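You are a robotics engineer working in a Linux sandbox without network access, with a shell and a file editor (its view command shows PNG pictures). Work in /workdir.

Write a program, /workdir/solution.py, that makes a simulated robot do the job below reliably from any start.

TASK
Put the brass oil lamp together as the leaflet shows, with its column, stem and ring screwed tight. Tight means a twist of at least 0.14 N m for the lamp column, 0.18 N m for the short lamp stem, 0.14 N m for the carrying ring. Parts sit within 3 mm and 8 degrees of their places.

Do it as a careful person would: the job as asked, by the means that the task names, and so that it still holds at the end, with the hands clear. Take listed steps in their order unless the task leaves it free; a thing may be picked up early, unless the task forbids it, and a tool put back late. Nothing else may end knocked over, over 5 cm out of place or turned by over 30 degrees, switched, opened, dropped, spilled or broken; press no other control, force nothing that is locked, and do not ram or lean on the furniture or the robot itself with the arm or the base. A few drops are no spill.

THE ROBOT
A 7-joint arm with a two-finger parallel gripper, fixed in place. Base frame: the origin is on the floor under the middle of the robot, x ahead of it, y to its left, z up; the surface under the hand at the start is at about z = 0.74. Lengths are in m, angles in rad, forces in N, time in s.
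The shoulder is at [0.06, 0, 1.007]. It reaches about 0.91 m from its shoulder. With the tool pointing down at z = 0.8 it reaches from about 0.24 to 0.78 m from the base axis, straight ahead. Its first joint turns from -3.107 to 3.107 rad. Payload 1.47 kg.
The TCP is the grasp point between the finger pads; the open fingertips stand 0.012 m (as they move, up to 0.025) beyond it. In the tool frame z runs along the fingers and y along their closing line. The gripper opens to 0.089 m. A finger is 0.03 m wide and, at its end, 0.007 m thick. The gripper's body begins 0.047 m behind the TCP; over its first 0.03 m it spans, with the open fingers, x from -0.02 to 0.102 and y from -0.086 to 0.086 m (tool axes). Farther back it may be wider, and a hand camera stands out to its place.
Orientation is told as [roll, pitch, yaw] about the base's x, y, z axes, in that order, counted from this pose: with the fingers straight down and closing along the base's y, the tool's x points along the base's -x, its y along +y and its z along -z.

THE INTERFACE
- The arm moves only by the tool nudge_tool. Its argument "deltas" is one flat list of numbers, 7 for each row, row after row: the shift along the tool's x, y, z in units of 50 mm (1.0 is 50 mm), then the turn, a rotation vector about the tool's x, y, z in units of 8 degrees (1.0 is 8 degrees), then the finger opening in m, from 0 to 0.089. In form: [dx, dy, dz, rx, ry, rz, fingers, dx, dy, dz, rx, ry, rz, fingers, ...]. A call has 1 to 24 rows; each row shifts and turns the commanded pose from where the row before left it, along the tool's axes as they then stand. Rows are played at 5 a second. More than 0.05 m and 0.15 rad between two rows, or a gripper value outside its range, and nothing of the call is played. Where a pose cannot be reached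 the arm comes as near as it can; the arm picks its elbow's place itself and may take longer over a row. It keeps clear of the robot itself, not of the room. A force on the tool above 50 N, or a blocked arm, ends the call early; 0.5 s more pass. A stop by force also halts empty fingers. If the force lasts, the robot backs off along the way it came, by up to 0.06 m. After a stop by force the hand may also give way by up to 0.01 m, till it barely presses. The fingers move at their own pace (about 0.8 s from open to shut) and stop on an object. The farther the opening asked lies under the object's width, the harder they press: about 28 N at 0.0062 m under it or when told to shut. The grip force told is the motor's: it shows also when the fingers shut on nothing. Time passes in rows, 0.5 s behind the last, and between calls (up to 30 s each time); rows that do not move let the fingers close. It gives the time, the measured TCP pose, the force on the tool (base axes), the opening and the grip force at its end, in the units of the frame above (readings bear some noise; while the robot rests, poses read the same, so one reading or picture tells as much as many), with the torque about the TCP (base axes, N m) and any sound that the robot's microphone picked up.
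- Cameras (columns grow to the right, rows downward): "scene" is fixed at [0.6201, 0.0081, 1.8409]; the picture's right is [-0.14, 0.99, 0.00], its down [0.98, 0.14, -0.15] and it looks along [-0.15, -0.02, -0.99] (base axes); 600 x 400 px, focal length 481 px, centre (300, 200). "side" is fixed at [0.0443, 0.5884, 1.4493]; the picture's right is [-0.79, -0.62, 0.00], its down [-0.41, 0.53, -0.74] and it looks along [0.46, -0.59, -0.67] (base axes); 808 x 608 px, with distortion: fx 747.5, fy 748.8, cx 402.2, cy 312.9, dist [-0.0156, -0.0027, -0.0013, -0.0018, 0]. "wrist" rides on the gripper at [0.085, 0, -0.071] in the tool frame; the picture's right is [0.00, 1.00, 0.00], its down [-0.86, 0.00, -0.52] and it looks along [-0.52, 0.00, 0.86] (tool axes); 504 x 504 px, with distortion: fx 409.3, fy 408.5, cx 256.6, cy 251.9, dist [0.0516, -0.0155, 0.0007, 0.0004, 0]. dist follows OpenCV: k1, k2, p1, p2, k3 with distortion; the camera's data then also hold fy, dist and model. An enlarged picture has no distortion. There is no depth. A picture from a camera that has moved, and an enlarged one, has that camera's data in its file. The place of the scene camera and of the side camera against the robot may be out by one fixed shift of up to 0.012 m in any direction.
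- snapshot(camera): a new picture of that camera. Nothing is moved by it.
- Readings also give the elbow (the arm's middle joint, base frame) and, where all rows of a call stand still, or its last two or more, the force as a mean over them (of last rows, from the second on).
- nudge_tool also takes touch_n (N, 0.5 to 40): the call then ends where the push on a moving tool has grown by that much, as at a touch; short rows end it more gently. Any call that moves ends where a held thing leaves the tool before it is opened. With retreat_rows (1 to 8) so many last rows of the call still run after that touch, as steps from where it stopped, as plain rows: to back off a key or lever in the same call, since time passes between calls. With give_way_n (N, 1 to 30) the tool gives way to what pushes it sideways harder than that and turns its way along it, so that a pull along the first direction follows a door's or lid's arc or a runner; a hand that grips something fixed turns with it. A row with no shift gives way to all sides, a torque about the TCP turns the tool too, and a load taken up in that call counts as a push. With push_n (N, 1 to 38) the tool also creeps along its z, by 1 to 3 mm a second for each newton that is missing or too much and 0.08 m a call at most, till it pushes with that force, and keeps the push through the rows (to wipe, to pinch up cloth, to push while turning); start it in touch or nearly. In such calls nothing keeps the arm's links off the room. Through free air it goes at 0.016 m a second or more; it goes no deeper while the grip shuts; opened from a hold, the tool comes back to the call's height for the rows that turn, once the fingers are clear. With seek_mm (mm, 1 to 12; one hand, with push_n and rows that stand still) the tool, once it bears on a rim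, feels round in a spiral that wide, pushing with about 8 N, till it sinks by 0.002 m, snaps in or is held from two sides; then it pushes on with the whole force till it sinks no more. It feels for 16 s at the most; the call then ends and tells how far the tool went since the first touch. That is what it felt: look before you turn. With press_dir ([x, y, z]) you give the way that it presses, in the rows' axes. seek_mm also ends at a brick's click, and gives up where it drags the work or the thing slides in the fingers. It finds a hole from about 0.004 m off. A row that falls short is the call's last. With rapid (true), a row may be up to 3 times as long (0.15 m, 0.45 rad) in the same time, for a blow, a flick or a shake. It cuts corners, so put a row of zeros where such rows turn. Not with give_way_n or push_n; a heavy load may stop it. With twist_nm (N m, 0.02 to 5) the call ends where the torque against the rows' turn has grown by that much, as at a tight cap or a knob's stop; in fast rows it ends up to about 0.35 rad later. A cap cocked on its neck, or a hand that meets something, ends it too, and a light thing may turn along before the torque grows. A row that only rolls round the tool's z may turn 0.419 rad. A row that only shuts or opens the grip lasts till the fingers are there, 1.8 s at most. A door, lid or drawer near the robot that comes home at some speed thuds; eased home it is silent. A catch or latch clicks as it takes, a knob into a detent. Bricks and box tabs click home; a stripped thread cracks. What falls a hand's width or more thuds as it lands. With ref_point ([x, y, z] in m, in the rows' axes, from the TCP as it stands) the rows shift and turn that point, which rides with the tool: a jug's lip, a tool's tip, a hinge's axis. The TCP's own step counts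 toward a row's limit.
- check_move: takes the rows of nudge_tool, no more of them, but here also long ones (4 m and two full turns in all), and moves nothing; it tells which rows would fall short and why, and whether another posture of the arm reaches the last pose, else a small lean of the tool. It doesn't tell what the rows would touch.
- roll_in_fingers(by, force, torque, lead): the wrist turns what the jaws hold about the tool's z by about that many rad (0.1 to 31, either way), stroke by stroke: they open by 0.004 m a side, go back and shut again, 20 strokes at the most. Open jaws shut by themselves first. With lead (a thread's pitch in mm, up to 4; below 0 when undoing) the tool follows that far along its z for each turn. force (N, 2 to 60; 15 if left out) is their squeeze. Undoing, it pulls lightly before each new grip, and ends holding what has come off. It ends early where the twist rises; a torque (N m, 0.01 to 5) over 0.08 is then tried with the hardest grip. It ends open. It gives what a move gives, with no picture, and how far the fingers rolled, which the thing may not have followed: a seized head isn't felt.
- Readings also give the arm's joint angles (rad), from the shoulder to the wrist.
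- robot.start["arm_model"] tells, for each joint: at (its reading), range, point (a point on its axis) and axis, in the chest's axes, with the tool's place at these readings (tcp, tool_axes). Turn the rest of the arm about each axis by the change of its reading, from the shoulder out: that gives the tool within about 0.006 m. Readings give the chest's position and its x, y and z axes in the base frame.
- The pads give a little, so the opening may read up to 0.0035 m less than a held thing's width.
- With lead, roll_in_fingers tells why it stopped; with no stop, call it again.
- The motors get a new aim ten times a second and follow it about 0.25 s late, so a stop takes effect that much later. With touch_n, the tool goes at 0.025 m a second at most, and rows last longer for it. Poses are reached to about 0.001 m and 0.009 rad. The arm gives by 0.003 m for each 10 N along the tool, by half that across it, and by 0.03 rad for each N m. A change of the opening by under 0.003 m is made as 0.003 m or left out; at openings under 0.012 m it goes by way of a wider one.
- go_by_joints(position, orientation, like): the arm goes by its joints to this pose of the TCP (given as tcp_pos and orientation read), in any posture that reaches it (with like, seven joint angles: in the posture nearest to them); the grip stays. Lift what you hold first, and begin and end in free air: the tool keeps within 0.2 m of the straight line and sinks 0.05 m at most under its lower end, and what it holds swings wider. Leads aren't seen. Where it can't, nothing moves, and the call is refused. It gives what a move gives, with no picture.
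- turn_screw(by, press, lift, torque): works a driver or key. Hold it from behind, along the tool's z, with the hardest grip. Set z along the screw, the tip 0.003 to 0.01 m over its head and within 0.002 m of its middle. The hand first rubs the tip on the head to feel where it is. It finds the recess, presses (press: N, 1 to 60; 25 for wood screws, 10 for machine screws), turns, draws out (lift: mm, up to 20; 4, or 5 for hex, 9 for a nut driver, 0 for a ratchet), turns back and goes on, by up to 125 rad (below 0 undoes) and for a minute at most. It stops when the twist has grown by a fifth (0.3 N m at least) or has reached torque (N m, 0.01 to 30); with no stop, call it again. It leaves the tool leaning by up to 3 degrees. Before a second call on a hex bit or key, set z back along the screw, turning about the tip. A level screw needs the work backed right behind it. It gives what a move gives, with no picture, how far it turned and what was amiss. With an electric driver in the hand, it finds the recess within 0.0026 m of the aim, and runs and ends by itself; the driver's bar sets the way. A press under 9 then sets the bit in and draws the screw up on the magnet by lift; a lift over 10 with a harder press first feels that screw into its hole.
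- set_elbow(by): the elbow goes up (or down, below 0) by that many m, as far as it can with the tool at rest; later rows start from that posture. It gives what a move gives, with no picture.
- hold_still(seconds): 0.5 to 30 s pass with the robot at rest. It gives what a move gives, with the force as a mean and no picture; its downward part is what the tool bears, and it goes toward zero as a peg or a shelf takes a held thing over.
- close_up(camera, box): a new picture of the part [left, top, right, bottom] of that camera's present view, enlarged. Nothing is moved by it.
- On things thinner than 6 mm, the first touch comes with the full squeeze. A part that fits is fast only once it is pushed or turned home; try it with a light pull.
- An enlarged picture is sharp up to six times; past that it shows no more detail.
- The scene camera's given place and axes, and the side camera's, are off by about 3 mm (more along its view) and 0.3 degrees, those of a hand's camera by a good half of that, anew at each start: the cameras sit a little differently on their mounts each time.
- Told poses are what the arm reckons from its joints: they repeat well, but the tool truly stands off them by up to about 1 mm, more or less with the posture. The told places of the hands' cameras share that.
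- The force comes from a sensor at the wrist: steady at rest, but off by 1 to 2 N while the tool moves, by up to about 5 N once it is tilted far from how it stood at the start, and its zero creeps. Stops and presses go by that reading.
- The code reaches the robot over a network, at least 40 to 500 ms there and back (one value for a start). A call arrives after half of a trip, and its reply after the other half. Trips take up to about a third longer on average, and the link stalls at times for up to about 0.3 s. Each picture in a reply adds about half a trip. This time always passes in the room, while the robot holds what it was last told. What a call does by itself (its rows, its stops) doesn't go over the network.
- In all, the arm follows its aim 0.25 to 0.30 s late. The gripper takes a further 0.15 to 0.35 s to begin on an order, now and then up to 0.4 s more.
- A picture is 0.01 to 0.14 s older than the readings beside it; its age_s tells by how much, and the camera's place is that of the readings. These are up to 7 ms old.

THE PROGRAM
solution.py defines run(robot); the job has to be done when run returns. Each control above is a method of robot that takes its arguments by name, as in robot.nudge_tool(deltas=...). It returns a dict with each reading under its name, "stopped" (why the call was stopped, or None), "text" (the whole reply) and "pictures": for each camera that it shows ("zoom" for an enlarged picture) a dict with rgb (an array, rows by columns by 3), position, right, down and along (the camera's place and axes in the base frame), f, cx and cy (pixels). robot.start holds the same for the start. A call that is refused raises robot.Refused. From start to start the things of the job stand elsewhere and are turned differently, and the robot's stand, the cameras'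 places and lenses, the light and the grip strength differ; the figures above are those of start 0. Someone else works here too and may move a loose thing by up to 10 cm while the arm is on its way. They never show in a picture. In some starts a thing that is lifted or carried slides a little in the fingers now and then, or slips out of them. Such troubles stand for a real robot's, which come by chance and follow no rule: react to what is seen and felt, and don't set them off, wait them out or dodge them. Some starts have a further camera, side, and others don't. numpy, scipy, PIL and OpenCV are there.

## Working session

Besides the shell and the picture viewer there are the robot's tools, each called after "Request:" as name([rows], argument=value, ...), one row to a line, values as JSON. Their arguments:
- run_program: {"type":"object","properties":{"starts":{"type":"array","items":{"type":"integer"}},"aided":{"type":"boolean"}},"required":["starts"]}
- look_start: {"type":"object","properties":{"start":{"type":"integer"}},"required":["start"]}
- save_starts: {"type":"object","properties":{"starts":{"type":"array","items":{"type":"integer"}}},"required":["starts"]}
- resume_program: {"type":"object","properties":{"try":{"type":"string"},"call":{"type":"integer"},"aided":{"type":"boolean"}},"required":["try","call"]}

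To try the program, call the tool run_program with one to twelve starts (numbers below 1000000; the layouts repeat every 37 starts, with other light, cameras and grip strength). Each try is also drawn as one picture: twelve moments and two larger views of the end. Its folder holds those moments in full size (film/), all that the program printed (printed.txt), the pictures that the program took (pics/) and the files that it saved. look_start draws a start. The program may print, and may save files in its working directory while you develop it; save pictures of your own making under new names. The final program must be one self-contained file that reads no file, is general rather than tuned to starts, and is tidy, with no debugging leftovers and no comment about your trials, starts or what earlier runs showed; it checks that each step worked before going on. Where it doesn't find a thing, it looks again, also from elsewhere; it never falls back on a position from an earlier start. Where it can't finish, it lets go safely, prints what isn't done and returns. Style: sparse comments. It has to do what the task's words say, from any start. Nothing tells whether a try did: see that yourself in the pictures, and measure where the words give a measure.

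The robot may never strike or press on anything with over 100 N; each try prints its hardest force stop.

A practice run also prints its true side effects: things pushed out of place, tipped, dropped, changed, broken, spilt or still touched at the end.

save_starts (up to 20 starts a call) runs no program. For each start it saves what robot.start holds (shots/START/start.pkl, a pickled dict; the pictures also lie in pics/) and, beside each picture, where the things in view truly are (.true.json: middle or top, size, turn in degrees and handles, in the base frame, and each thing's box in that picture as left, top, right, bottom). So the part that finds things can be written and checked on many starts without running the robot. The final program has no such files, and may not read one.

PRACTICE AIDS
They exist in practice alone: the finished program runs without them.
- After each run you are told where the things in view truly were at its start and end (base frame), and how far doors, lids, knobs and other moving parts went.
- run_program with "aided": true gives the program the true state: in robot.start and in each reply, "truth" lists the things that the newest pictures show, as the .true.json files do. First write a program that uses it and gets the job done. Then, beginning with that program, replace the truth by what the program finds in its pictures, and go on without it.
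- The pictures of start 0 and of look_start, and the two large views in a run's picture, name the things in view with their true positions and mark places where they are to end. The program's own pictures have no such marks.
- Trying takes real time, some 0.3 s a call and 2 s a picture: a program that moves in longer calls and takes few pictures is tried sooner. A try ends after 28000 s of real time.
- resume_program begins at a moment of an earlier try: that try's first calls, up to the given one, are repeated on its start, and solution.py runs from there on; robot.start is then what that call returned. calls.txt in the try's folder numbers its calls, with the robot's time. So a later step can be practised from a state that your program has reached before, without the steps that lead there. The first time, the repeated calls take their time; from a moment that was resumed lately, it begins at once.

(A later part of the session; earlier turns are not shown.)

View /workdir/view/s389.png

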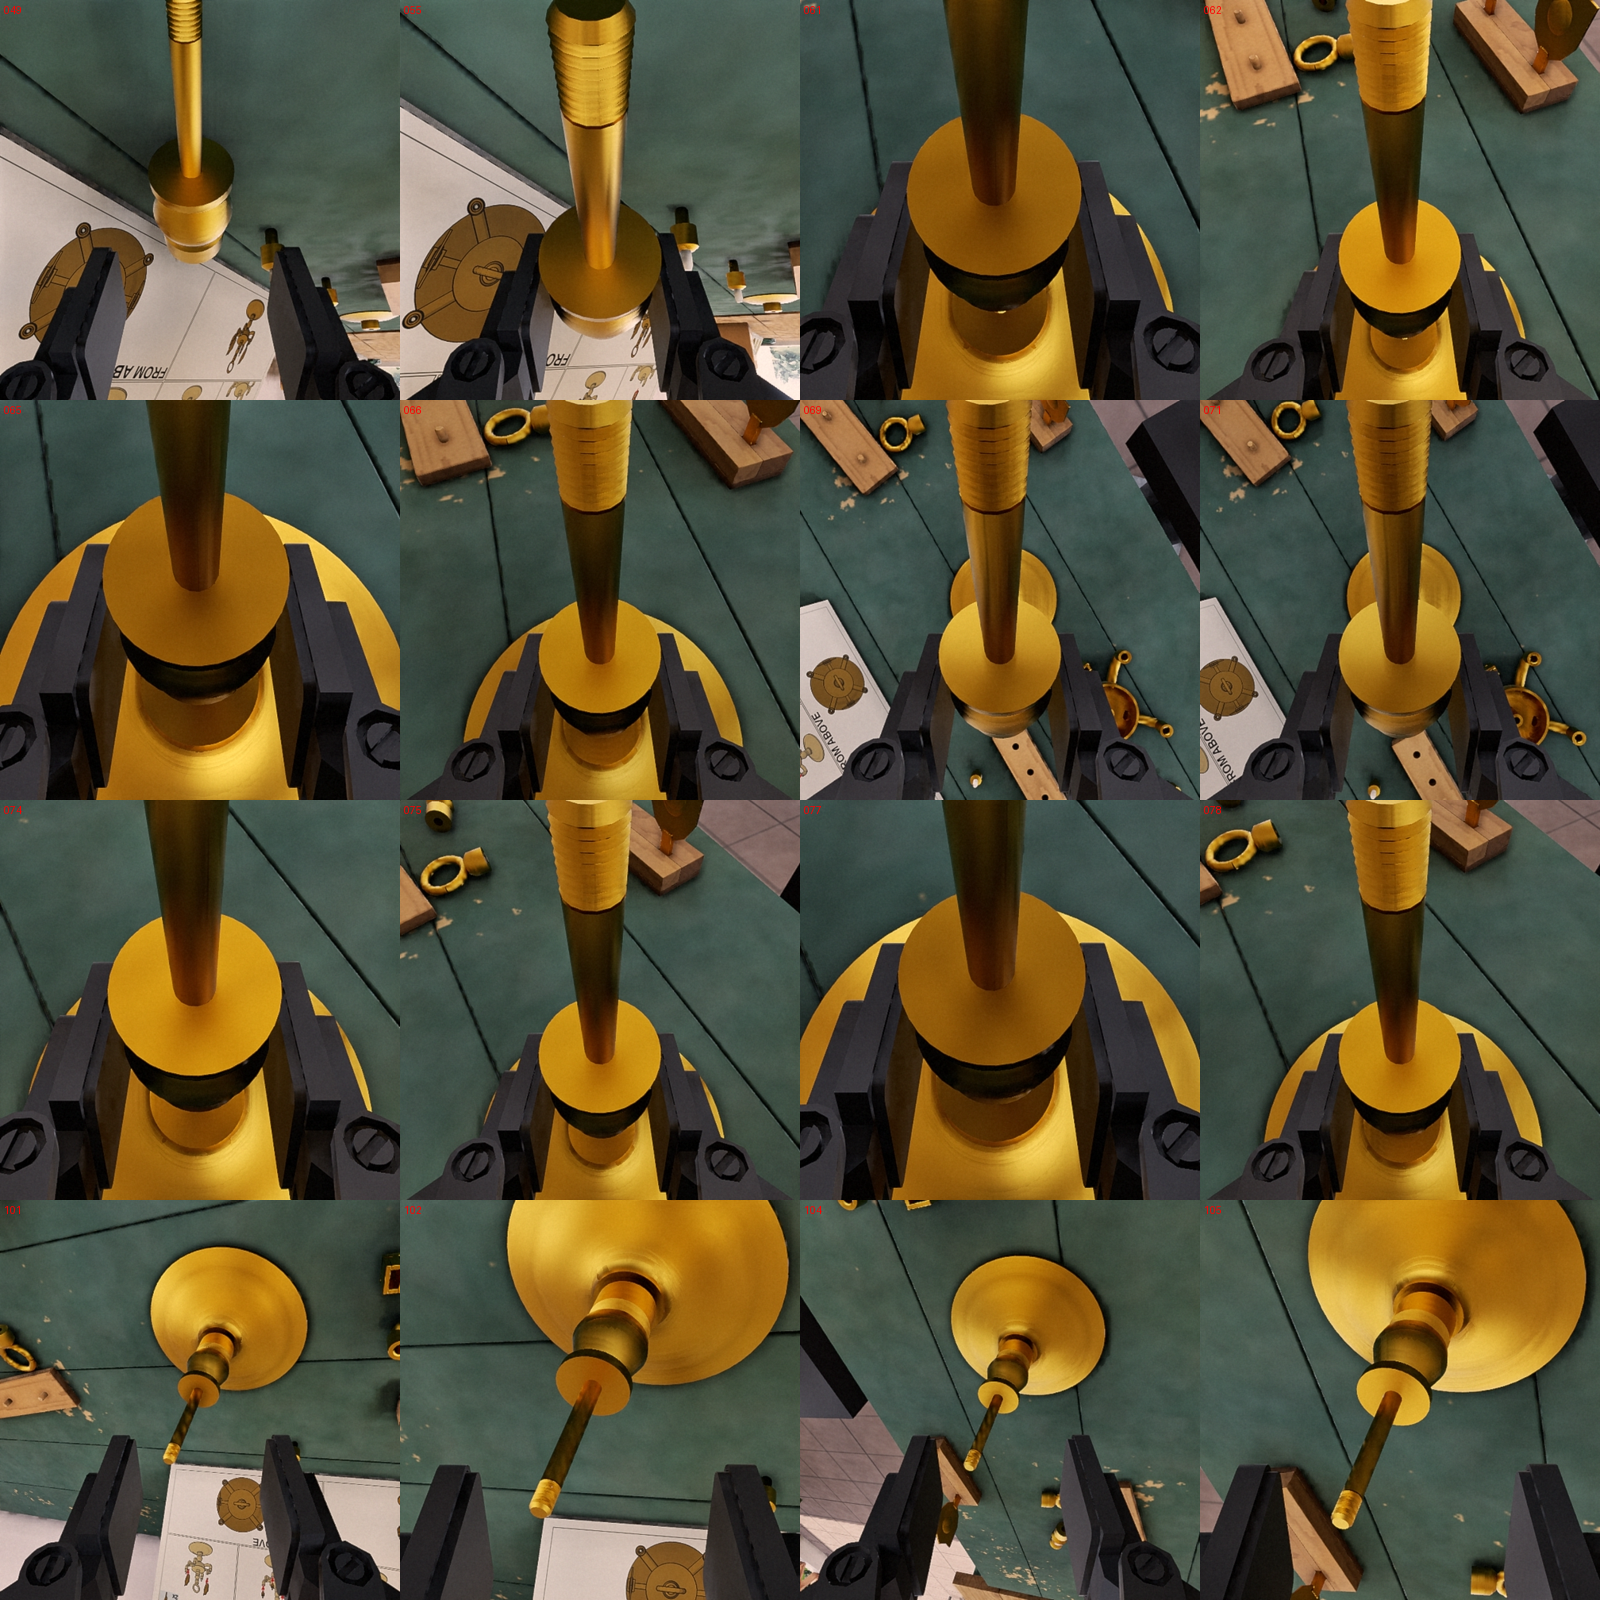

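```bash
cd /workdir && python3 dev/build.py dev/dbg.py && cat runs/081_start379/printed.txt && sed -n 1,200p src/a_geom.py
```

```text
Setback: the fingers missed the column.
Setback: the column does not sit in its place.
Setback: the fingers missed the column.
Setback: the column does not sit in its place.
The column is tight at 0.25 N m.
The stem is tight at 0.34 N m.
The ring is tight at 0.32 N m.
"""Assembles the brass oil lamp: finds the parts, fits them in the leaflet's order and screws them tight."""
import contextlib
import itertools

import cv2
import numpy as np
from scipy.optimize import linear_sum_assignment
from scipy.spatial import ConvexHull, cKDTree
from scipy.spatial.transform import Rotation

MM = 0.001
DEG = np.pi / 180
TABLE = 0.74
X, Y, Z = np.eye(3)
DOWN = np.diag([-1.0, 1.0, -1.0, 1.0])
inverse = np.linalg.inv


class Setback(Exception):
    """A step did not work."""


class Missing(Setback):
    """A part is nowhere on the table."""


# ---------------------------------------------------------------- poses

def unit(v):
    v = np.asarray(v, float)
    return v / (np.linalg.norm(v, axis=-1, keepdims=True) + 1e-12)


def pose(R=np.eye(3), p=(0, 0, 0)):
    T = np.eye(4)
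    T[:3, :3], T[:3, 3] = R, p
    return T


def shift(p):
    return pose(p=p)


def turn(v):
    return pose(cv2.Rodrigues(np.asarray(v, float))[0])


def rotvec(T):
    return Rotation.from_matrix(T[..., :3, :3]).as_rotvec()


def apply(T, points):
    return np.asarray(points) @ T[:3, :3].T + T[:3, 3]


def frame(z, x_hint, p):
    z = unit(z)
    x = unit(x_hint - np.dot(x_hint, z) * z)
    return pose(np.c_[x, np.cross(z, x), z], p)


def about(point, motion):
    return shift(point) @ motion @ shift(-np.asarray(point))


def heading(v):
    return np.arctan2(v[1], v[0])


def level(angle):
    return np.array([np.cos(angle), np.sin(angle), 0.0])


def slanted(lean, angle):
    """The direction that leans so far from straight down, toward this heading."""
    return np.sin(lean) * level(angle) - np.cos(lean) * Z


def swung(a, b):
    """The least turn that takes direction a to b."""
    axis = np.cross(a, b)
    return turn(unit(axis) * np.arctan2(np.linalg.norm(axis), a @ b))


def wrap(angle, period=2 * np.pi):
    return (angle + period / 2) % period - period / 2


def circle(n):
    return np.arange(n) * 2 * np.pi / n


# ---------------------------------------------------------------- shapes

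class Shape:
    """Convex pieces for masks, rays and clearance, and edge samples for fitting. Built in mm."""

    def __init__(self, colour='brass', step=1.0, grain=3.0):
        self.colour, self.step, self.grain = colour, step, grain
        self.pieces, self.samples = [], []

    def edge(self, at, points, tangent, face_a, face_b, sharp):
        R = at[:3, :3].T
        vectors = [np.broadcast_to(v, points.shape) @ R for v in (tangent, face_a, face_b)]
        self.samples.append(np.c_[apply(at, points) * MM, np.hstack(vectors), np.full(len(points), sharp)])

    def stations(self, a, b):
        n = max(1, int(np.linalg.norm(b - a) / self.step))
        return a + (np.arange(n)[:, None] + 0.5) / n * (b - a)

    def lathe(self, profile, at=np.eye(4), creases=True, solid=True):
        """A body of revolution; the profile (r, z) runs with the solid on its left."""
        def swept(v, angles):
            return np.c_[v[0] * np.cos(angles), v[0] * np.sin(angles), np.full(len(angles), v[1])]

        profile = np.array(profile, float)
        runs = unit(np.diff(profile, axis=0))
        faces = runs[:, ::-1] * [1, -1]
        for i, (a, b) in enumerate(zip(profile, profile[1:])):
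            if i:
                angles = circle(int(2 * np.pi * a[0] / self.step) + 4)
                bend = np.arcsin(np.clip(runs[i] @ -faces[i - 1], -1, 1))
                sharp = np.sign(bend) * (1 + (creases and abs(bend) > 0.6))
                self.edge(at, swept(a, angles), swept((1, 0), angles + np.pi / 2),
                          swept(faces[i - 1], angles), swept(faces[i], angles), sharp)
            if b[1] != a[1]:
                angles, half = circle(48), np.pi / 48
                for p in self.stations(a, b):
                    self.edge(at, swept(p, angles), swept(runs[i], angles),
                              swept(faces[i], angles - half), swept(faces[i], angles + half), 1)
            if solid and b[1] > a[1]:
                angles = circle(12 if max(a[0], b[0]) < 10 else 24)
                self.pieces.append(apply(at, np.r_[swept(a, angles), swept(b, angles)]) * MM)
        return self

    def rod(self, a, b, radius):
        a, b = np.array(a, float), np.array(b, float)
        at = frame(b - a, unit([1, 2, 3]), a)
        return self.lathe([(radius, 0), (radius, np.linalg.norm(b - a))], at)

    def prism(self, outline, low, high, at=np.eye(4), hole=False):
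        """An outline (x, y), counter-clockwise, drawn out along z; a hole only has its top rim."""
        corners = np.c_[outline, np.zeros(len(outline))]
        runs = unit(np.roll(corners, -1, 0) - corners)
        faces = np.cross(runs, Z) * (-1 if hole else 1)
        for i, a in enumerate(corners):
            along = self.stations(a, corners[(i + 1) % len(corners)])
            self.edge(at, along + high * Z, runs[i], faces[i], Z, 2)
            if not hole:
                self.edge(at, along + low * Z, runs[i], faces[i], -Z, 2)
                self.edge(at, self.stations(a + low * Z, a + high * Z), Z, faces[i - 1], faces[i], 2)
        if not hole:
            self.pieces.append(apply(at, np.r_[corners + low * Z, corners + high * Z]) * MM)
        return self

    def box(self, xs, ys, zs, at=np.eye(4), hole=False):
        return self.prism([(xs[0], ys[0]), (xs[1], ys[0]), (xs[1], ys[1]), (xs[0], ys[1])], *zs, at, hole)

    def done(self):
        hulls = [ConvexHull(piece) for piece in self.pieces]
        planes = [np.unique(hull.equations.round(6), axis=0) for hull in hulls]
        self.planes = np.vstack(planes)
        self.firsts = np.cumsum([0] + [len(p) for p in planes[:-1]])
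        self.corners = np.vstack(self.pieces)
        self.centre = (self.corners.min(0) + self.corners.max(0)) / 2
        self.radius = np.linalg.norm(self.corners - self.centre, axis=1).max()
        self.samples = np.vstack(self.samples)
        self.samples = np.random.default_rng(0).permutation(self.samples[self.depth(self.samples[:, :3]) < 0.2 * MM])
        points = [self.corners]
        for a, b, c in np.vstack([hull.points[hull.simplices] for hull in hulls]):
            n = int(max(map(np.linalg.norm, (b - a, c - a, c - b))) / (self.grain * MM)) + 1
            i, j = np.tril_indices(n + 1)
            points.append(a + np.outer(i - j, b - a) / n + np.outer(j, c - a) / n)
        points = np.vstack(points)
        points = points[np.unique(np.round(points / (self.grain * MM)), axis=0, return_index=True)[1]]
        self.points = points[self.depth(points) < 1.0 * MM]
        return self

    def depth(self, points):
        """How deep points lie inside the shape."""
        gaps = points @ self.planes[:, :3].T + self.planes[:, 3]
        return -np.maximum.reduceat(gaps, self.firsts, axis=1).min(1)

    def hides(self, points, eye):
        gaps = points @ self.planes[:, :3].T + self.planes[:, 3] + 0.15 * MM
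        slopes = (eye - points) @ self.planes[:, :3].T + 1e-12
        crossings = -gaps / slopes
        enter = np.maximum.reduceat(np.where(slopes < 0, crossings, 0), self.firsts, axis=1)
        leave = np.minimum.reduceat(np.where(slopes > 0, crossings, 1), self.firsts, axis=1)
        return (np.maximum(enter, 0) < np.minimum(leave, 1)).any(1)

    def outline(self, eye):
        """Edge samples facing the eye: points, normals across the line of sight, and which are silhouette."""
        s = self.samples
        sight = eye - s[:, :3]
        a, b = (sight * s[:, 6:9]).sum(1) > 0, (sight * s[:, 9:12]).sum(1) > 0
        rim = (a != b) & (s[:, 12] > 0)
        keep = rim | (a & b & (abs(s[:, 12]) == 2))
        s, sight, rim = s[keep], unit(sight[keep]), rim[keep]
        across = np.cross(s[:, 3:6], sight)
```

Request:
run_program(starts=[389,379])

```text
start 389: the program ran to its end; ended at 256 s after 235 calls; force stops 0; side effects: none; picture: runs/083_start389/film.png
truly, at the start (base frame, m): lamp foot middle [0.455, -0.011, 0.762], turned 71.0 degrees; four-beaked oil font middle [0.411, 0.188, 0.758], turned -90.0 degrees; wick holder middle [0.384, 0.328, 0.758], turned 6.0 degrees; wick holder middle [0.615, 0.045, 0.758], turned -47.0 degrees; wick holder middle [0.608, 0.18, 0.758], turned -138.0 degrees; wick holder middle [0.455, 0.325, 0.758], turned 55.0 degrees; font lid middle [0.596, 0.426, 0.75], turned 122.0 degrees; lamp shade middle [0.285, -0.19, 0.793], turned -84.0 degrees; lamp shade middle [0.295, -0.279, 0.793], turned -84.0 degrees; lamp column middle [0.609, -0.065, 0.756], turned 153.0 degrees; short lamp stem middle [0.441, -0.387, 0.754], turned 20.0 degrees; carrying ring middle [0.462, -0.282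, 0.748], turned 80.0 degrees; shade block middle [0.29, -0.235, 0.751], turned -84.0 degrees
truly, at the end (base frame, m): lamp foot middle [0.455, -0.011, 0.762], turned 72.0 degrees; four-beaked oil font middle [0.411, 0.188, 0.758], turned -90.0 degrees; wick holder middle [0.384, 0.328, 0.758], turned 6.0 degrees; wick holder middle [0.615, 0.045, 0.758], turned -47.0 degrees; wick holder middle [0.608, 0.18, 0.758], turned -138.0 degrees; wick holder middle [0.455, 0.325, 0.758], turned 55.0 degrees; font lid middle [0.596, 0.426, 0.75], turned 122.0 degrees; lamp shade middle [0.285, -0.19, 0.793], turned -84.0 degrees; lamp shade middle [0.295, -0.279, 0.793], turned -84.0 degrees; lamp column middle [0.455, -0.011, 0.839], turned -19.0 degrees; short lamp stem middle [0.441, -0.387, 0.754], turned 20.0 degrees; carrying ring middle [0.462, -0.282, 0.748], turned 80.0 degrees; leaflet middle [0.764, 0.077, 0.873], turned -90.0 degrees; wick block middle [0.54, 0.23, 0.749], turned -90.0 degrees; shade block middle [0.29, -0.235, 0.751], turned -84.0 degrees; peg board middle [0.538, -0.346, 0.751], turned -81.0 degrees
Setback: the fingers missed the column.
Setback: the lamp is not where it was.
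Not done: column, font, lid, stem, ring, wick holder, wick holder, wick holder, wick holder, shade, shade; the lamp is not where it was.

start 379: the program ran to its end; ended at 788 s after 519 calls; force stops 0; side effects: none; picture: runs/083_start379/film.png
truly, at the start (base frame, m): lamp foot middle [0.564, 0.095, 0.762], turned 174.0 degrees; four-beaked oil font middle [0.355, 0.329, 0.758], turned 89.0 degrees; wick holder middle [0.548, 0.266, 0.758], turned -176.0 degrees; wick holder middle [0.497, 0.419, 0.758], turned 157.0 degrees; wick holder middle [0.606, 0.247, 0.758], turned 131.0 degrees; wick holder middle [0.651, 0.498, 0.758], turned -146.0 degrees; font lid middle [0.38, 0.554, 0.75], turned -55.0 degrees; lamp shade middle [0.439, -0.065, 0.793], turned -98.0 degrees; lamp shade middle [0.426, -0.154, 0.793], turned -98.0 degrees; lamp column middle [0.668, -0.31, 0.76], turned -114.0 degrees; short lamp stem middle [0.663, -0.02, 0.753], turned -115.0 degrees; carrying ring middle [0.322, -0.242, 0.748], turned -72.0 degrees; wick block middle [0.59, 0.38, 0.749], turned -90.0 degrees; leaflet middle [0.83, 0.156, 0.873], turned -89.0 degrees; shade block middle [0.433, -0.109, 0.751], turned -98.0 degrees
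truly, at the end (base frame, m): lamp foot middle [0.562, 0.094, 0.762], turned 174.0 degrees; four-beaked oil font middle [0.563, 0.094, 0.85], turned 127.0 degrees; wick holder middle [0.574, 0.172, 0.875], turned 170.0 degrees; wick holder middle [0.552, 0.017, 0.875], turned 122.0 degrees; wick holder middle [0.64, 0.084, 0.875], turned 137.0 degrees; wick holder middle [0.486, 0.104, 0.875], turned 98.0 degrees; font lid middle [0.563, 0.095, 0.876], turned -107.0 degrees; lamp shade middle [0.603, 0.04, 0.9], turned -143.0 degrees; lamp shade middle [0.523, 0.147, 0.9], turned 37.0 degrees; lamp column middle [0.562, 0.094, 0.835], turned -61.0 degrees; short lamp stem middle [0.562, 0.094, 0.917], turned -162.0 degrees; carrying ring middle [0.562, 0.094, 0.969], turned 5.0 degrees; shade block middle [0.432, -0.109, 0.751], turned -98.0 degrees; peg board middle [0.653, -0.182, 0.751], turned -84.0 degrees
The column is tight at 0.23 N m.
The stem is tight at 0.31 N m.
The ring is tight at 0.32 N m.
```

```bash
cd /workdir && cut -c1-260 runs/083_start389/trace.txt | head -70; echo; grep -h " lens " runs/08[3]_*/trace.txt runs/07[5-8]_*/trace.txt runs/07[0-3]_*/trace.txt | cut -c1-260 | head -50
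```

```text
   0.0 c0 -- 
  12.3 c17 survey; missing [] #1
  25.0 c22 locate foot 0.9744 [ 0.455 -0.014  0.769] 0.1271 #2
  51.6 c34 lens [0.973 0.976 0.983 0.977 0.969 0.96 ] [0.736 3.108 1.078] [-0.233 -0.007 -0.035] [ 0.455 -0.013  0.747] [0. 0. 0.] [ 0.708 -0.316  0.63 ] 
  51.6 c34 -- 
  51.6 c34 -- 
  51.6 c34 -- 
  51.6 c34 -- 
  51.6 c34 -- 
  51.6 c34 -- 
  51.6 c34 -- 
  51.6 c34 -- 
  51.6 c34 -- 
  51.6 c34 -- 
  51.6 c34 -- 
  55.2 c37 locate column 0.9375 [ 0.606 -0.064  0.763] 92.43 #3
  55.2 c37 plan column 1.838 13 
  61.6 c41 pick column 0.5134 [ 1.363 -2.532 -2.358] lean 32.55 [0.    0.014] 0.035 [-0.18   0.435 -0.108  2.007  0.92   0.782  1.108] #4
  67.2 c44 shut 0.0347 23.9 [0.3 0.3 0.1] [0.018 0.069 0.2  ] 
  69.0 c46 hold column 0.8501 0.9216 [ 2.126 -0.235 -2.908] [-0.272  0.677 -0.463] 0.0347 #5
  69.0 c46 -- 
  69.0 c46 NOTE refused [-0.161  0.463 -0.08   1.979  0.951  0.763  1.121] [-0.571  0.444  0.124  1.992  0.662  1.528 -2.59 ] 2 
  75.4 c50 hold column 0.9725 0.9725 [ 0.142 -0.031 -0.167] [0.038 0.065 0.065] 0.0347 #6
  77.3 c53 hold column 0.9508 0.9508 [ 0.072  0.006 -0.07 ] [0.001 0.203 0.004] 0.0347 #7
  77.3 c53 target 0.4846 [ 1.687 -3.496  1.224] [-0.  0.  0.] [-0.574  0.503  0.134  1.993  0.654  1.471 -2.625] #8
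  81.4 c56 stopped: stopped in row 3: the force on the tool changed by as much as was asked; the commanded pos [ 0.7  0.8 -3. ] [-0.14  0.04  0.13] 
  81.4 c56 sink True 11.28 [ 0.7  0.8 -3. ] [-0.14  0.04  0.13] [-0.319  0.281] 
  84.9 c57 stopped: stopped in row 2: it sank and bears again, or is held from two sides; the commanded pose i [ 1.2  0.2 -3.7] [-0.08  0.01  0.06] 
  84.9 c57 SEEK 11.28 3.255 [-0.326 -1.236  3.255] stopped in row 2: it sank and bears again, or is held from two sides; the commanded pose is now the measured one 
  89.1 c60 -- 
 104.4 c69 SETBACK the fingers missed the column 
 104.4 c69 -- 
 106.8 c73 track 0.5356 [3.03  1.231 0.   ] 
 106.8 c73 SETBACK the lamp is not where it was 
 106.8 c73 -- 
 112.6 c77 track 0.8993 [-1.289  1.232  0.   ] 
 112.6 c77 -- 
 115.0 c80 track 0.5247 [0.043 3.902 0.   ] 
 115.0 c80 SETBACK the lamp is not where it was 
 115.0 c80 -- 
 119.0 c84 track 0.8914 [-0.733  0.695  0.   ] 
 119.0 c84 -- 
 121.3 c87 track 0.5043 [-0.014  3.617  0.   ] 
 121.3 c87 SETBACK the lamp is not where it was 
 121.3 c87 -- 
 125.5 c91 track 0.9104 [-1.384  1.669  0.   ] 
 125.5 c91 -- 
 127.8 c94 track 0.5329 [ 1.175 -1.073  0.   ] 
 127.8 c94 SETBACK the lamp is not where it was 
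 127.8 c94 -- 
 131.8 c98 track 0.9082 [-1.158  0.825  0.   ] 
 131.8 c98 -- 
 134.2 c101 track 0.5135 [-0.073  3.47   0.   ] 
 134.2 c101 SETBACK the lamp is not where it was 
 134.2 c101 -- 
 138.2 c105 track 0.8689 [-1.465  1.178  0.   ] 
 138.2 c105 -- 
 140.6 c108 track 0.5303 [-0.347 -0.224  0.   ] 
 140.6 c108 SETBACK the lamp is not where it was 
 140.6 c108 -- 
 144.6 c112 track 0.9213 [-1.051  0.455  0.   ] 
 144.6 c112 -- 
 146.9 c115 track 0.5236 [-0.048 -0.618  0.   ] 
 146.9 c115 SETBACK the lamp is not where it was 
 146.9 c115 -- 
 150.9 c119 track 0.8997 [-1.424  0.222  0.   ] 
 150.9 c119 -- 
 153.3 c122 track 0.5212 [-0.676  3.228  0.   ] 
 153.3 c122 SETBACK the lamp is not where it was 
 153.3 c122 -- 

  51.0 c35 lens [0.957 0.97  0.968 0.924 0.957 0.962] [0.621 0.78  2.59 ] [ 0.114  0.039 -0.117] [0.564 0.095 0.741] [ 0.01   0.004 -0.   ] [-1.016 -0.061  0.666] 
  51.6 c34 lens [0.973 0.976 0.983 0.977 0.969 0.96 ] [0.736 3.108 1.078] [-0.233 -0.007 -0.035] [ 0.455 -0.013  0.747] [0. 0. 0.] [ 0.708 -0.316  0.63 ] 
  49.9 c35 lens [0.958 0.962 0.992 0.99  0.986 0.93 ] [-0.784 -1.467 -1.768] [ 0.012 -0.039 -0.079] [0.63  0.282 0.739] [0.01  0.002 0.   ] [-0.355  0.929  0.82 ] 
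  51.1 c35 lens 0.9624 [0.931 0.951 0.993 0.985 0.971 0.936] [0.622 0.389 0.537] [0.125 0.145 0.3  ] [ 0.475 -0.225  0.741] [-0.    -0.002 -0.   ] [-0.671  0.776  0.8  ] 
  48.0 c35 lens 0.9492 [0.931 0.944 0.965 0.967 0.949 0.916] [-2.265  0.754  2.986] [ 0.051  0.266 -0.35 ] [0.635 0.379 0.741] [-0.004 -0.003 -0.   ] [ 0.699 -0.801  0.67 ] 
  54.7 c34 lens 0.9564 [0.962 0.972 0.968 0.934 0.976 0.929] [ 0.289 -1.943  0.047] [-0.132  0.05   0.065] [ 0.559 -0.028  0.739] [0.007 0.001 0.   ] [-0.951 -0.169  0.768] 
  48.0 c34 lens 0.9494 [0.961 0.953 0.971 0.917 0.966 0.925] [ 0.1    0.135 -0.399] [-0.005 -0.163  0.108] [ 0.559 -0.026  0.74 ] [-0.002  0.007 -0.   ] [-1.066 -0.378  0.8  ] 
  51.5 c34 lens 0.9709 [0.978 0.97  0.992 0.993 0.973 0.92 ] [ 1.287 -1.227 -3.302] [-0.301  0.117 -0.107] [ 0.357 -0.158  0.739] [0.011 0.009 0.   ] [-1.341 -0.154  1.   ] 
  59.8 c35 lens 0.9683 [0.977 0.979 0.98  0.981 0.962 0.923] [ 2.057 -0.489 -2.614] [-0.176 -0.127  0.169] [0.536 0.168 0.74 ] [0.01  0.008 0.   ] [-1.043 -0.412  0.756] 
```

```bash
cd /workdir && sed -n 200,353p src/a_geom.py; cat src/e_plan.py
```

```text
        across = np.cross(s[:, 3:6], sight)
        keep = np.linalg.norm(across, axis=1) > 0.35
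        across = unit(across) * np.sign((across * (s[:, 6:9] + s[:, 9:12])).sum(1))[:, None]
        return s[keep, :3], across[keep], rim[keep]


UPRIGHT = turn(90 * DEG * X)
CUPS = [shift(78 * MM * level(angle)) for angle in circle(4) + 45 * DEG]
SLOTS = [turn(angle * Z) @ shift(66 * MM * X) @ turn(90 * DEG * Z) for angle in circle(2)]


def font_shape():
    s = Shape().lathe([(0, 0), (14, 0), (27, 5), (37, 14.5), (40, 21), (40, 34.3), (36.9, 34.3), (36.9, 30)])
    s.lathe([(8, 12), (8, 34.3), (4.4, 34.3), (4.4, 30)])
    for cup in CUPS:
        u = unit(cup[:3, 3])
        s.rod(34 * u + 12.5 * Z, 58 * u + 9.5 * Z, 6).rod(58 * u + 9.5 * Z, 78 * u + 14 * Z, 6)
        s.lathe([(5.8, 15.3), (8.5, 21.5), (8.5, 36.3), (5.4, 36.3), (5.4, 30)], shift(78 * u))
    for at in (np.eye(4), turn(np.pi * Z)):
        s.box((38, 60), (-4, 4), (19, 22), at).box((60.1, 71.9), (-9.4, 9.4), (15, 36.2), at)
        s.box((63, 69), (-6.5, 6.5), (15, 36.2), at, hole=True)
    s.done()
    reach = np.linalg.norm(s.points[:, :2], axis=1)
    s.points[(reach > 8.1 * MM) & (reach < 36 * MM) & (s.points[:, 2] > 24 * MM), 2] = 24 * MM  # room in the bowl
    return s


def ring_shape():
    s = Shape().lathe([(4.3, 3), (4.3, 0), (10.9, 0), (10.9, 15), (6.8, 20), (0, 20)])
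    at = shift(42 * Z) @ UPRIGHT
    section = [(19.8 + 3.8 * np.cos(a), 3.8 * np.sin(a)) for a in np.arange(18) * np.pi / 8]
    s.lathe(section, at, creases=False, solid=False)
    for angle in circle(24):
        ends = [r * level(angle + side) + z * Z for side in (0, np.pi / 12) for r, z in section[:16:2]]
        s.pieces.append(apply(at, ends) * MM)
    return s.done()


def shade_shape():
    half = [(6.4, 30.5), (19, 39), (27, 54), (28, 86), (14, 87)]
    s = Shape(grain=2.0).box((-5.6, 5.6), (-2.7, 2.7), (0, 36))
    return s.prism(half + [(0, 95)] + [(-x, z) for x, z in half[::-1]], -0.9, 0.9, UPRIGHT).done()


def block_shape(length, width, height, pegs=()):
    s = Shape('wood', 4.0, 5.0).box((-length / 2, length / 2), (-width / 2, width / 2), (0, height))
    for x in pegs:
        s.rod((x, 0, height), (x, 0, 23), 3.5)
    return s.done()


def leaflet_shape():
    """Its origin is the middle of its front edge, and x points behind it."""
    s = Shape('paper', 10.0, 10.0).box((0, 3), (-210, 210), (0, 297), turn(27 * DEG * Y) @ shift(1.5 * Z))
    return s.box((10, 193), (-210, 210), (0, 3)).done()


SHAPES = {
    'foot': Shape(step=2.0, grain=5.0).lathe(
        [(0, 0), (74, 0), (74, 5.1), (50, 14), (26, 22), (18, 25.4), (18, 32.1), (3.9, 32.1), (3.9, 43), (2.9, 44),
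         (0, 44)]).done(),
    'column': Shape().lathe(
        [(4.3, 3), (4.3, 0), (14.8, 0), (14.8, 15), (10.6, 18), (16.3, 26), (17.3, 32), (13.8, 42), (9.8, 50),
         (15.9, 55), (15.9, 60), (3.8, 60), (3.8, 124.6), (2.8, 125.6), (0, 125.6)]).done(),
    'font': font_shape(),
    'lid': Shape().lathe(
        [(0, 0), (36, 0), (41, 1.5), (41, 2.4), (12, 8.3), (12, 19.3), (11, 20.3), (4.4, 20.3), (4.4, 17)]).done(),
    'stem': Shape().lathe(
        [(4.3, 3), (4.3, 0), (12.35, 0), (12.35, 15), (8.8, 18), (13.35, 26), (11.8, 33), (7.8, 42), (10.9, 46),
         (10.9, 50.1), (3.7, 50.1), (3.7, 61), (2.7, 62), (0, 62)]).done(),
    'ring': ring_shape(),
    'wick holder': Shape('small brass', 0.6, 2.0).lathe(
        [(0, 0), (2.9, 0), (3.9, 1), (3.9, 12), (7.5, 12), (7.5, 24), (3.2, 26.3), (3.2, 35), (2.3, 37),
         (0, 37)]).done(),
    'shade': shade_shape(),
    'shade block': block_shape(140, 50, 22),
    'peg board': block_shape(220, 60, 12, (-75, 0, 75)),
    'wick block': block_shape(170, 44, 19),
    'leaflet': leaflet_shape(),
}
ROUND = ('foot', 'column', 'lid', 'stem', 'wick holder')


class Thing:
    def __init__(self, kind, T):
        self.kind, self.shape, self.T = kind, SHAPES[kind], T
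        self.fitted = self.tight = self.checked = False

    @property
    def centre(self):
        return apply(self.T, self.shape.centre)

    @property
    def points(self):
        return apply(self.T, self.shape.points)

    @property
    def upright(self):
        return self.T[2, 2] > 0.95

    @property
    def rolls(self):
        return self.kind in ROUND and not self.upright

    @property
    def flat(self):
        return self.kind == 'shade' and abs(self.T[2, 1]) > 0.99 and self.centre[2] < TABLE + 4 * MM

    @property
    def aloft(self):
        return self.centre[2] > TABLE + 0.08


# ---------------------------------------------------------------- the hand's shape

def fingertip(width):
    """How far the fingertips stand beyond the TCP at this opening."""
    return np.interp(width / MM, [0, 15, 30, 50, 70, 89], [24, 25, 24.5, 22.5, 18.5, 12]) * MM


def hand_boxes(width):
    """The hand as boxes (x, y and z limits) in the tool frame; the first four are the fingers."""
    h, t = width / MM / 2, fingertip(width) / MM
    finger = [(-15, 15, h, h + 7, t - 40, t), (-9, 9, h, h + 13, t - 45, t - 9),
              (-14, 14, h + 2, h + 18, t - 60, t - 40), (-8, 8, h, h + 32, t - 75, t - 55),
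              (-8, 8, h, h + 52, t - 100, t - 64)]
    boxes = [box for a, b, c, d, e, f in finger for box in ((a, b, c, d, e, f), (a, b, -d, -c, e, f))]
    boxes += [(-27, 27, -52, 52, -90, -46), (-40, 40, -53, 53, -180, -80), (-59, -30, -20, 20, -121, -78),
              (71, 111, -16, 16, -102, -61), (30, 82, -12, 12, -132, -83), (-44, 44, -56, 44, -290, -180)]
    return np.array(boxes, float).reshape(-1, 3, 2) * MM


BOX_CORNERS = np.array(list(itertools.product((0, 1), repeat=3)))


def box_corners(boxes):
    return boxes[:, np.arange(3), BOX_CORNERS]


def box_distance(boxes, points, limit=0.03):
    """The least distance of any point from any box, up to a limit; below zero inside one."""
    points = np.ascontiguousarray(points.T)
    for group in (boxes[:10], boxes[10:]):
        if len(group):
            inside = (points > group[..., 0].min(0)[:, None] - limit) & (points < group[..., 1].max(0)[:, None] + limit)
            near = points[:, inside[0] & inside[1] & inside[2]]
            out = np.array([np.maximum(group[:, k, :1] - near[k], near[k] - group[:, k, 1:]) for k in range(3)])
            most = out.max(0)
            close = most < limit
            distances = np.linalg.norm(np.maximum(out[:, close], 0), axis=0) + np.minimum(most[close], 0)
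            limit = distances.min(initial=limit)
    return limit


# ---------------------------------------------------------------- choosing grasps

# For each part: the middle of a grip (its y is the closing line), its width, its number of turns about z, its price.
SIDEWAYS = turn(90 * DEG * X)
GRIPS = {
    'foot': [(shift(29 * MM * Z), 36, 24, 0)],
    'column': [(shift(32 * MM * Z), 35, 36, 0)],
    'font': [(shift(28 * MM * Z), 80, 2, 0), (shift(31.5 * MM * Z), 17, 24, 0.3)],
    'lid': [(shift(17 * MM * Z), 24, 24, 0)],
    'stem': [(shift(26 * MM * Z), 27, 36, 0), (shift(31 * MM * Z) @ SIDEWAYS, 62, 2, 2)],
    'ring': [(shift(42 * MM * Z) @ SIDEWAYS @ turn(90 * DEG * Z), 47.5, 2, 0),
             (shift(42 * MM * Z) @ SIDEWAYS, 47.5, 12, 2), (shift(33 * MM * Z) @ SIDEWAYS, 66, 2, 2),
             (shift(7.5 * MM * Z), 21.8, 24, 2.5)],
    'wick holder': [(shift(20.5 * MM * Z), 15, 24, 0)],
    'shade': [(shift(78 * MM * Z) @ turn(90 * DEG * Z), 56, 2, 0), (shift(82 * MM * Z), 2, 2, 3)],
    'flat shade': [(shift(57 * MM * Z) @ turn(90 * DEG * Z), 54.3, 2, 0)],
}
SPARE_GRIPS = {
    'column': [(shift(7.5 * MM * Z), 29.6, 36, 1), (shift(72 * MM * Z), 7.6, 36, 4)],
    'stem': [(shift(7.5 * MM * Z), 24.7, 36, 1)],
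}
# Where on the pad the middle of the grip lies: across it, and behind the tip.
PAD_PLACES = [*itertools.product((0, -4, 4, -8, 8, -11, 11), (3.5, 5, 6.5, 8, 11, 14)),
              (-12.5, 2.5), (12.5, 2.5), (-14, 1), (14, 1)]
PAD_PLACES = sorted(((x * MM, d * MM, 8 / min(d, 15 - abs(x)) - 0.7) for x, d in PAD_PLACES),
                    key=lambda place: place[2] + 20 * abs(place[0]))
BACK_OFF = 0.05


class Grasp:
    """G is the tool's pose in the part's frame, pad the grip's place on the pads, and q the arm's posture."""

    def __init__(self, G, width, opening, pad, q):
        self.G, self.width, self.opening, self.pad, self.q = G, width, opening, pad, q
        self.shut, self.open = hand_boxes(width), hand_boxes(opening)

    def suits(self, thing):
        points = apply(inverse(self.G), thing.shape.points)
        checks = [(self.shut[:4], 0, -0.4), (self.shut[4:], 0, 1.5)] + [(self.open, d, 2) for d in (0, 0.012, 0.025)]
        return all(box_distance(boxes, points + back * Z, 3 * MM) > least * MM for boxes, back, least in checks)

    def gap(self, T, obstacles, enough):
        """The clearance of the hand as it shuts at T, and on its way there or back."""
        gap = obstacles.hand_gap(T, self.shut)
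        for back in (0, 0.012, 0.03, BACK_OFF):
            if gap >= enough:
                gap = min(gap, obstacles.hand_gap(T @ shift(-back * Z), self.open))
        return gap


def tightness(gap):
    return 150 * max(0.007 - gap, 0)


def lean(T):
    return np.arccos(np.clip(-T[..., 2, 2], -1, 1))


def blocked(T, width, obstacles):
    """Whether the hand meets something at a grip with its middle at T, wherever that lies on the pads."""
    core = hand_boxes(width) + np.outer([14 * MM, 0, 6.5 * MM], [1, -1])
    core = core[core[:, 0, 0] < core[:, 0, 1]]
    return obstacles.hand_gap(T @ shift((7.5 * MM - fingertip(width)) * Z), core) < 2.5 * MM


def grasps(arm, thing, obstacles, thorough=False):
    """Yields the ways to take a thing, the easiest first: cost, and grasps that differ only on the pads.

    A thorough search goes in finer steps, leans the hand farther, and uses spare grips and the corners of the pads.
    """
    pad_places = [place for place in PAD_PLACES if place[1] > 3 * MM or thorough or thing.flat]
    grips = GRIPS['flat shade' if thing.flat else thing.kind] + thorough * SPARE_GRIPS.get(thing.kind, [])
    fine, most_lean, most_tilt = (3, 75 * DEG, 0.7) if thorough else (1, 63 * DEG, 0.45)
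    ways = []
    for middle, width, spins, price in grips:
        for spin, pitch in itertools.product(circle(spins * fine if spins > 2 else spins), circle(36 * fine)):
            G = middle @ turn(spin * Z) @ turn(pitch * Y) @ DOWN
            T = thing.T @ G
            if lean(T) < most_lean and abs(T[2, 1]) < most_tilt:
                ways.append((G, width * MM, price + 0.6 * lean(T) + 4 * abs(T[2, 1])))
                if price > 1 and 0.04 < abs(T[2, 1]) < 0.2:
                    lower_pad = apply(T, -np.sign(T[2, 1]) * width / 2 * MM * Y)
                    levelled = about(lower_pad, swung(T[:3, 1], unit(T[:3, 1] * [1, 1, 0]))) @ T
                    ways.append((inverse(thing.T) @ levelled, width * MM, ways[-1][2] + 0.2))
    if not ways:
        return
    goals = [thing.T @ G @ shift(-0.02 * Z) for G, _, _ in ways]
    for cost, i, q in arm.reachable(goals, [way[2] for way in ways], obstacles):
        G, width, _ = ways[i]
        if blocked(thing.T @ G, width, obstacles):
            continue
        found = []
        for (x, depth, price), spare in itertools.product(pad_places, (0.015, 0.008)):
            if len(found) > 7 or (found and found[-1][1].pad == (x, depth)):
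                continue
            shifted = G @ shift((-x, 0, depth - fingertip(width)))
            room = apply(thing.T @ shifted, box_corners(hand_boxes(width)[:2]))[..., 2].min() - TABLE
            if room < (0.3 if thing.flat else 1.0) * MM:
                continue
            grasp = Grasp(shifted, width, min(width + spare, OPEN), (x, depth), q)
            gap = grasp.gap(thing.T @ grasp.G, obstacles, 2.5 * MM)
            if gap >= 2.5 * MM and grasp.suits(thing):
                found.append((price + tightness(gap + 2 * MM) + 40 * (0.015 - spare), grasp))
        if found:
            yield cost, found


def grasp_cost(arm, thing, obstacles):
    return min([cost + min(price for price, _ in choices)
                for cost, choices in itertools.islice(grasps(arm, thing, obstacles), 6)], default=np.inf)


class Seat:
    """Where a part is let go (T); how far above that it first meets what takes it, and how far it may fall."""

    def __init__(self, T, entry, fall=0.0, price=0.0):
        self.T, self.entry, self.fall, self.price = T, entry, fall, price
        self.q = None

    def above(self, height):
        return shift(height * Z) @ self.T


HOVER = 0.012
STANDOFF = 0.04


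def best_placing(arm, choices, seats, obstacles, limit=np.inf, least=1.5 * MM):
    """The cheapest way to bring the thing to one of the seats with one of these grasps: cost, grasp, seat."""
    goals = np.array([seat.above(seat.entry) @ choices[0][1].G for seat in seats])
    prices = np.where(lean(goals) < 100 * DEG, [seat.price for seat in seats] + 0.5 * lean(goals), np.inf)
    best = (limit, None, None)
    for cost, i, q in arm.reachable(goals, prices, obstacles, 0.02 + seats[0].entry / 2):
        seat = seats[i]
        if cost + min(price for price, _ in choices) >= best[0]:
            break
        for price, grasp in choices:
            if cost + price >= best[0]:
                continue
            low = seat.above(seat.fall) @ grasp.G
            gap = grasp.gap(low, obstacles, least)
            for height in np.arange(0.012, seat.entry + STANDOFF, 0.012):
                if gap >= least:
                    gap = min(gap, obstacles.hand_gap(shift(height * Z) @ low, grasp.shut))
            ends = [low, seat.above(seat.entry + STANDOFF) @ grasp.G, low @ shift(-BACK_OFF * Z)]
            if gap >= least and cost + price + tightness(gap) < best[0] and arm.follows(q, ends, obstacles):
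                best = (cost + price + tightness(gap), grasp, seat)
                seat.q = q
    return best


def plan(arm, thing, seats, tried=(), thorough=False):
    """A grasp that brings the thing to one of the seats, or None. Grasps like those tried before cost more."""
    obstacles = arm.obstacles(thing)
    best, weighed, rivals = (np.inf, None, None), {}, 0
    for cost, choices in itertools.islice(grasps(arm, thing, obstacles, thorough), 150 if seats else 0):
        if cost + 0.8 > best[0] or rivals > (60 if thorough else 12):
            break
        rivals += best[1] is not None
        first = choices[0][1]
        T = thing.T @ first.G
        cost += sum(1.5 * (np.linalg.norm(rotvec(inverse(T) @ old)) < 0.3) for old in tried)
        if not arm.follows(first.q, [T, T @ shift(-BACK_OFF * Z), shift(0.04 * Z) @ T], obstacles):
            continue
        fresh = []
        for price, grasp in choices:
            key = (grasp.opening, grasp.pad, *np.round(grasp.G[2 if thing.kind in ROUND else slice(3)], 3).ravel())
            if cost + price < weighed.get(key, np.inf):
                weighed[key] = cost + price
                fresh.append((price, grasp))
        if fresh:
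            price, grasp, seat = best_placing(arm, fresh, seats, obstacles, best[0] - cost)
            if grasp:
                best = (cost + price, grasp, seat)
    trace('plan', thing.kind, best[0], rivals)  #DBG
    if best[1]: best[1].seat = best[2]  #DBG
    return best[1]
```

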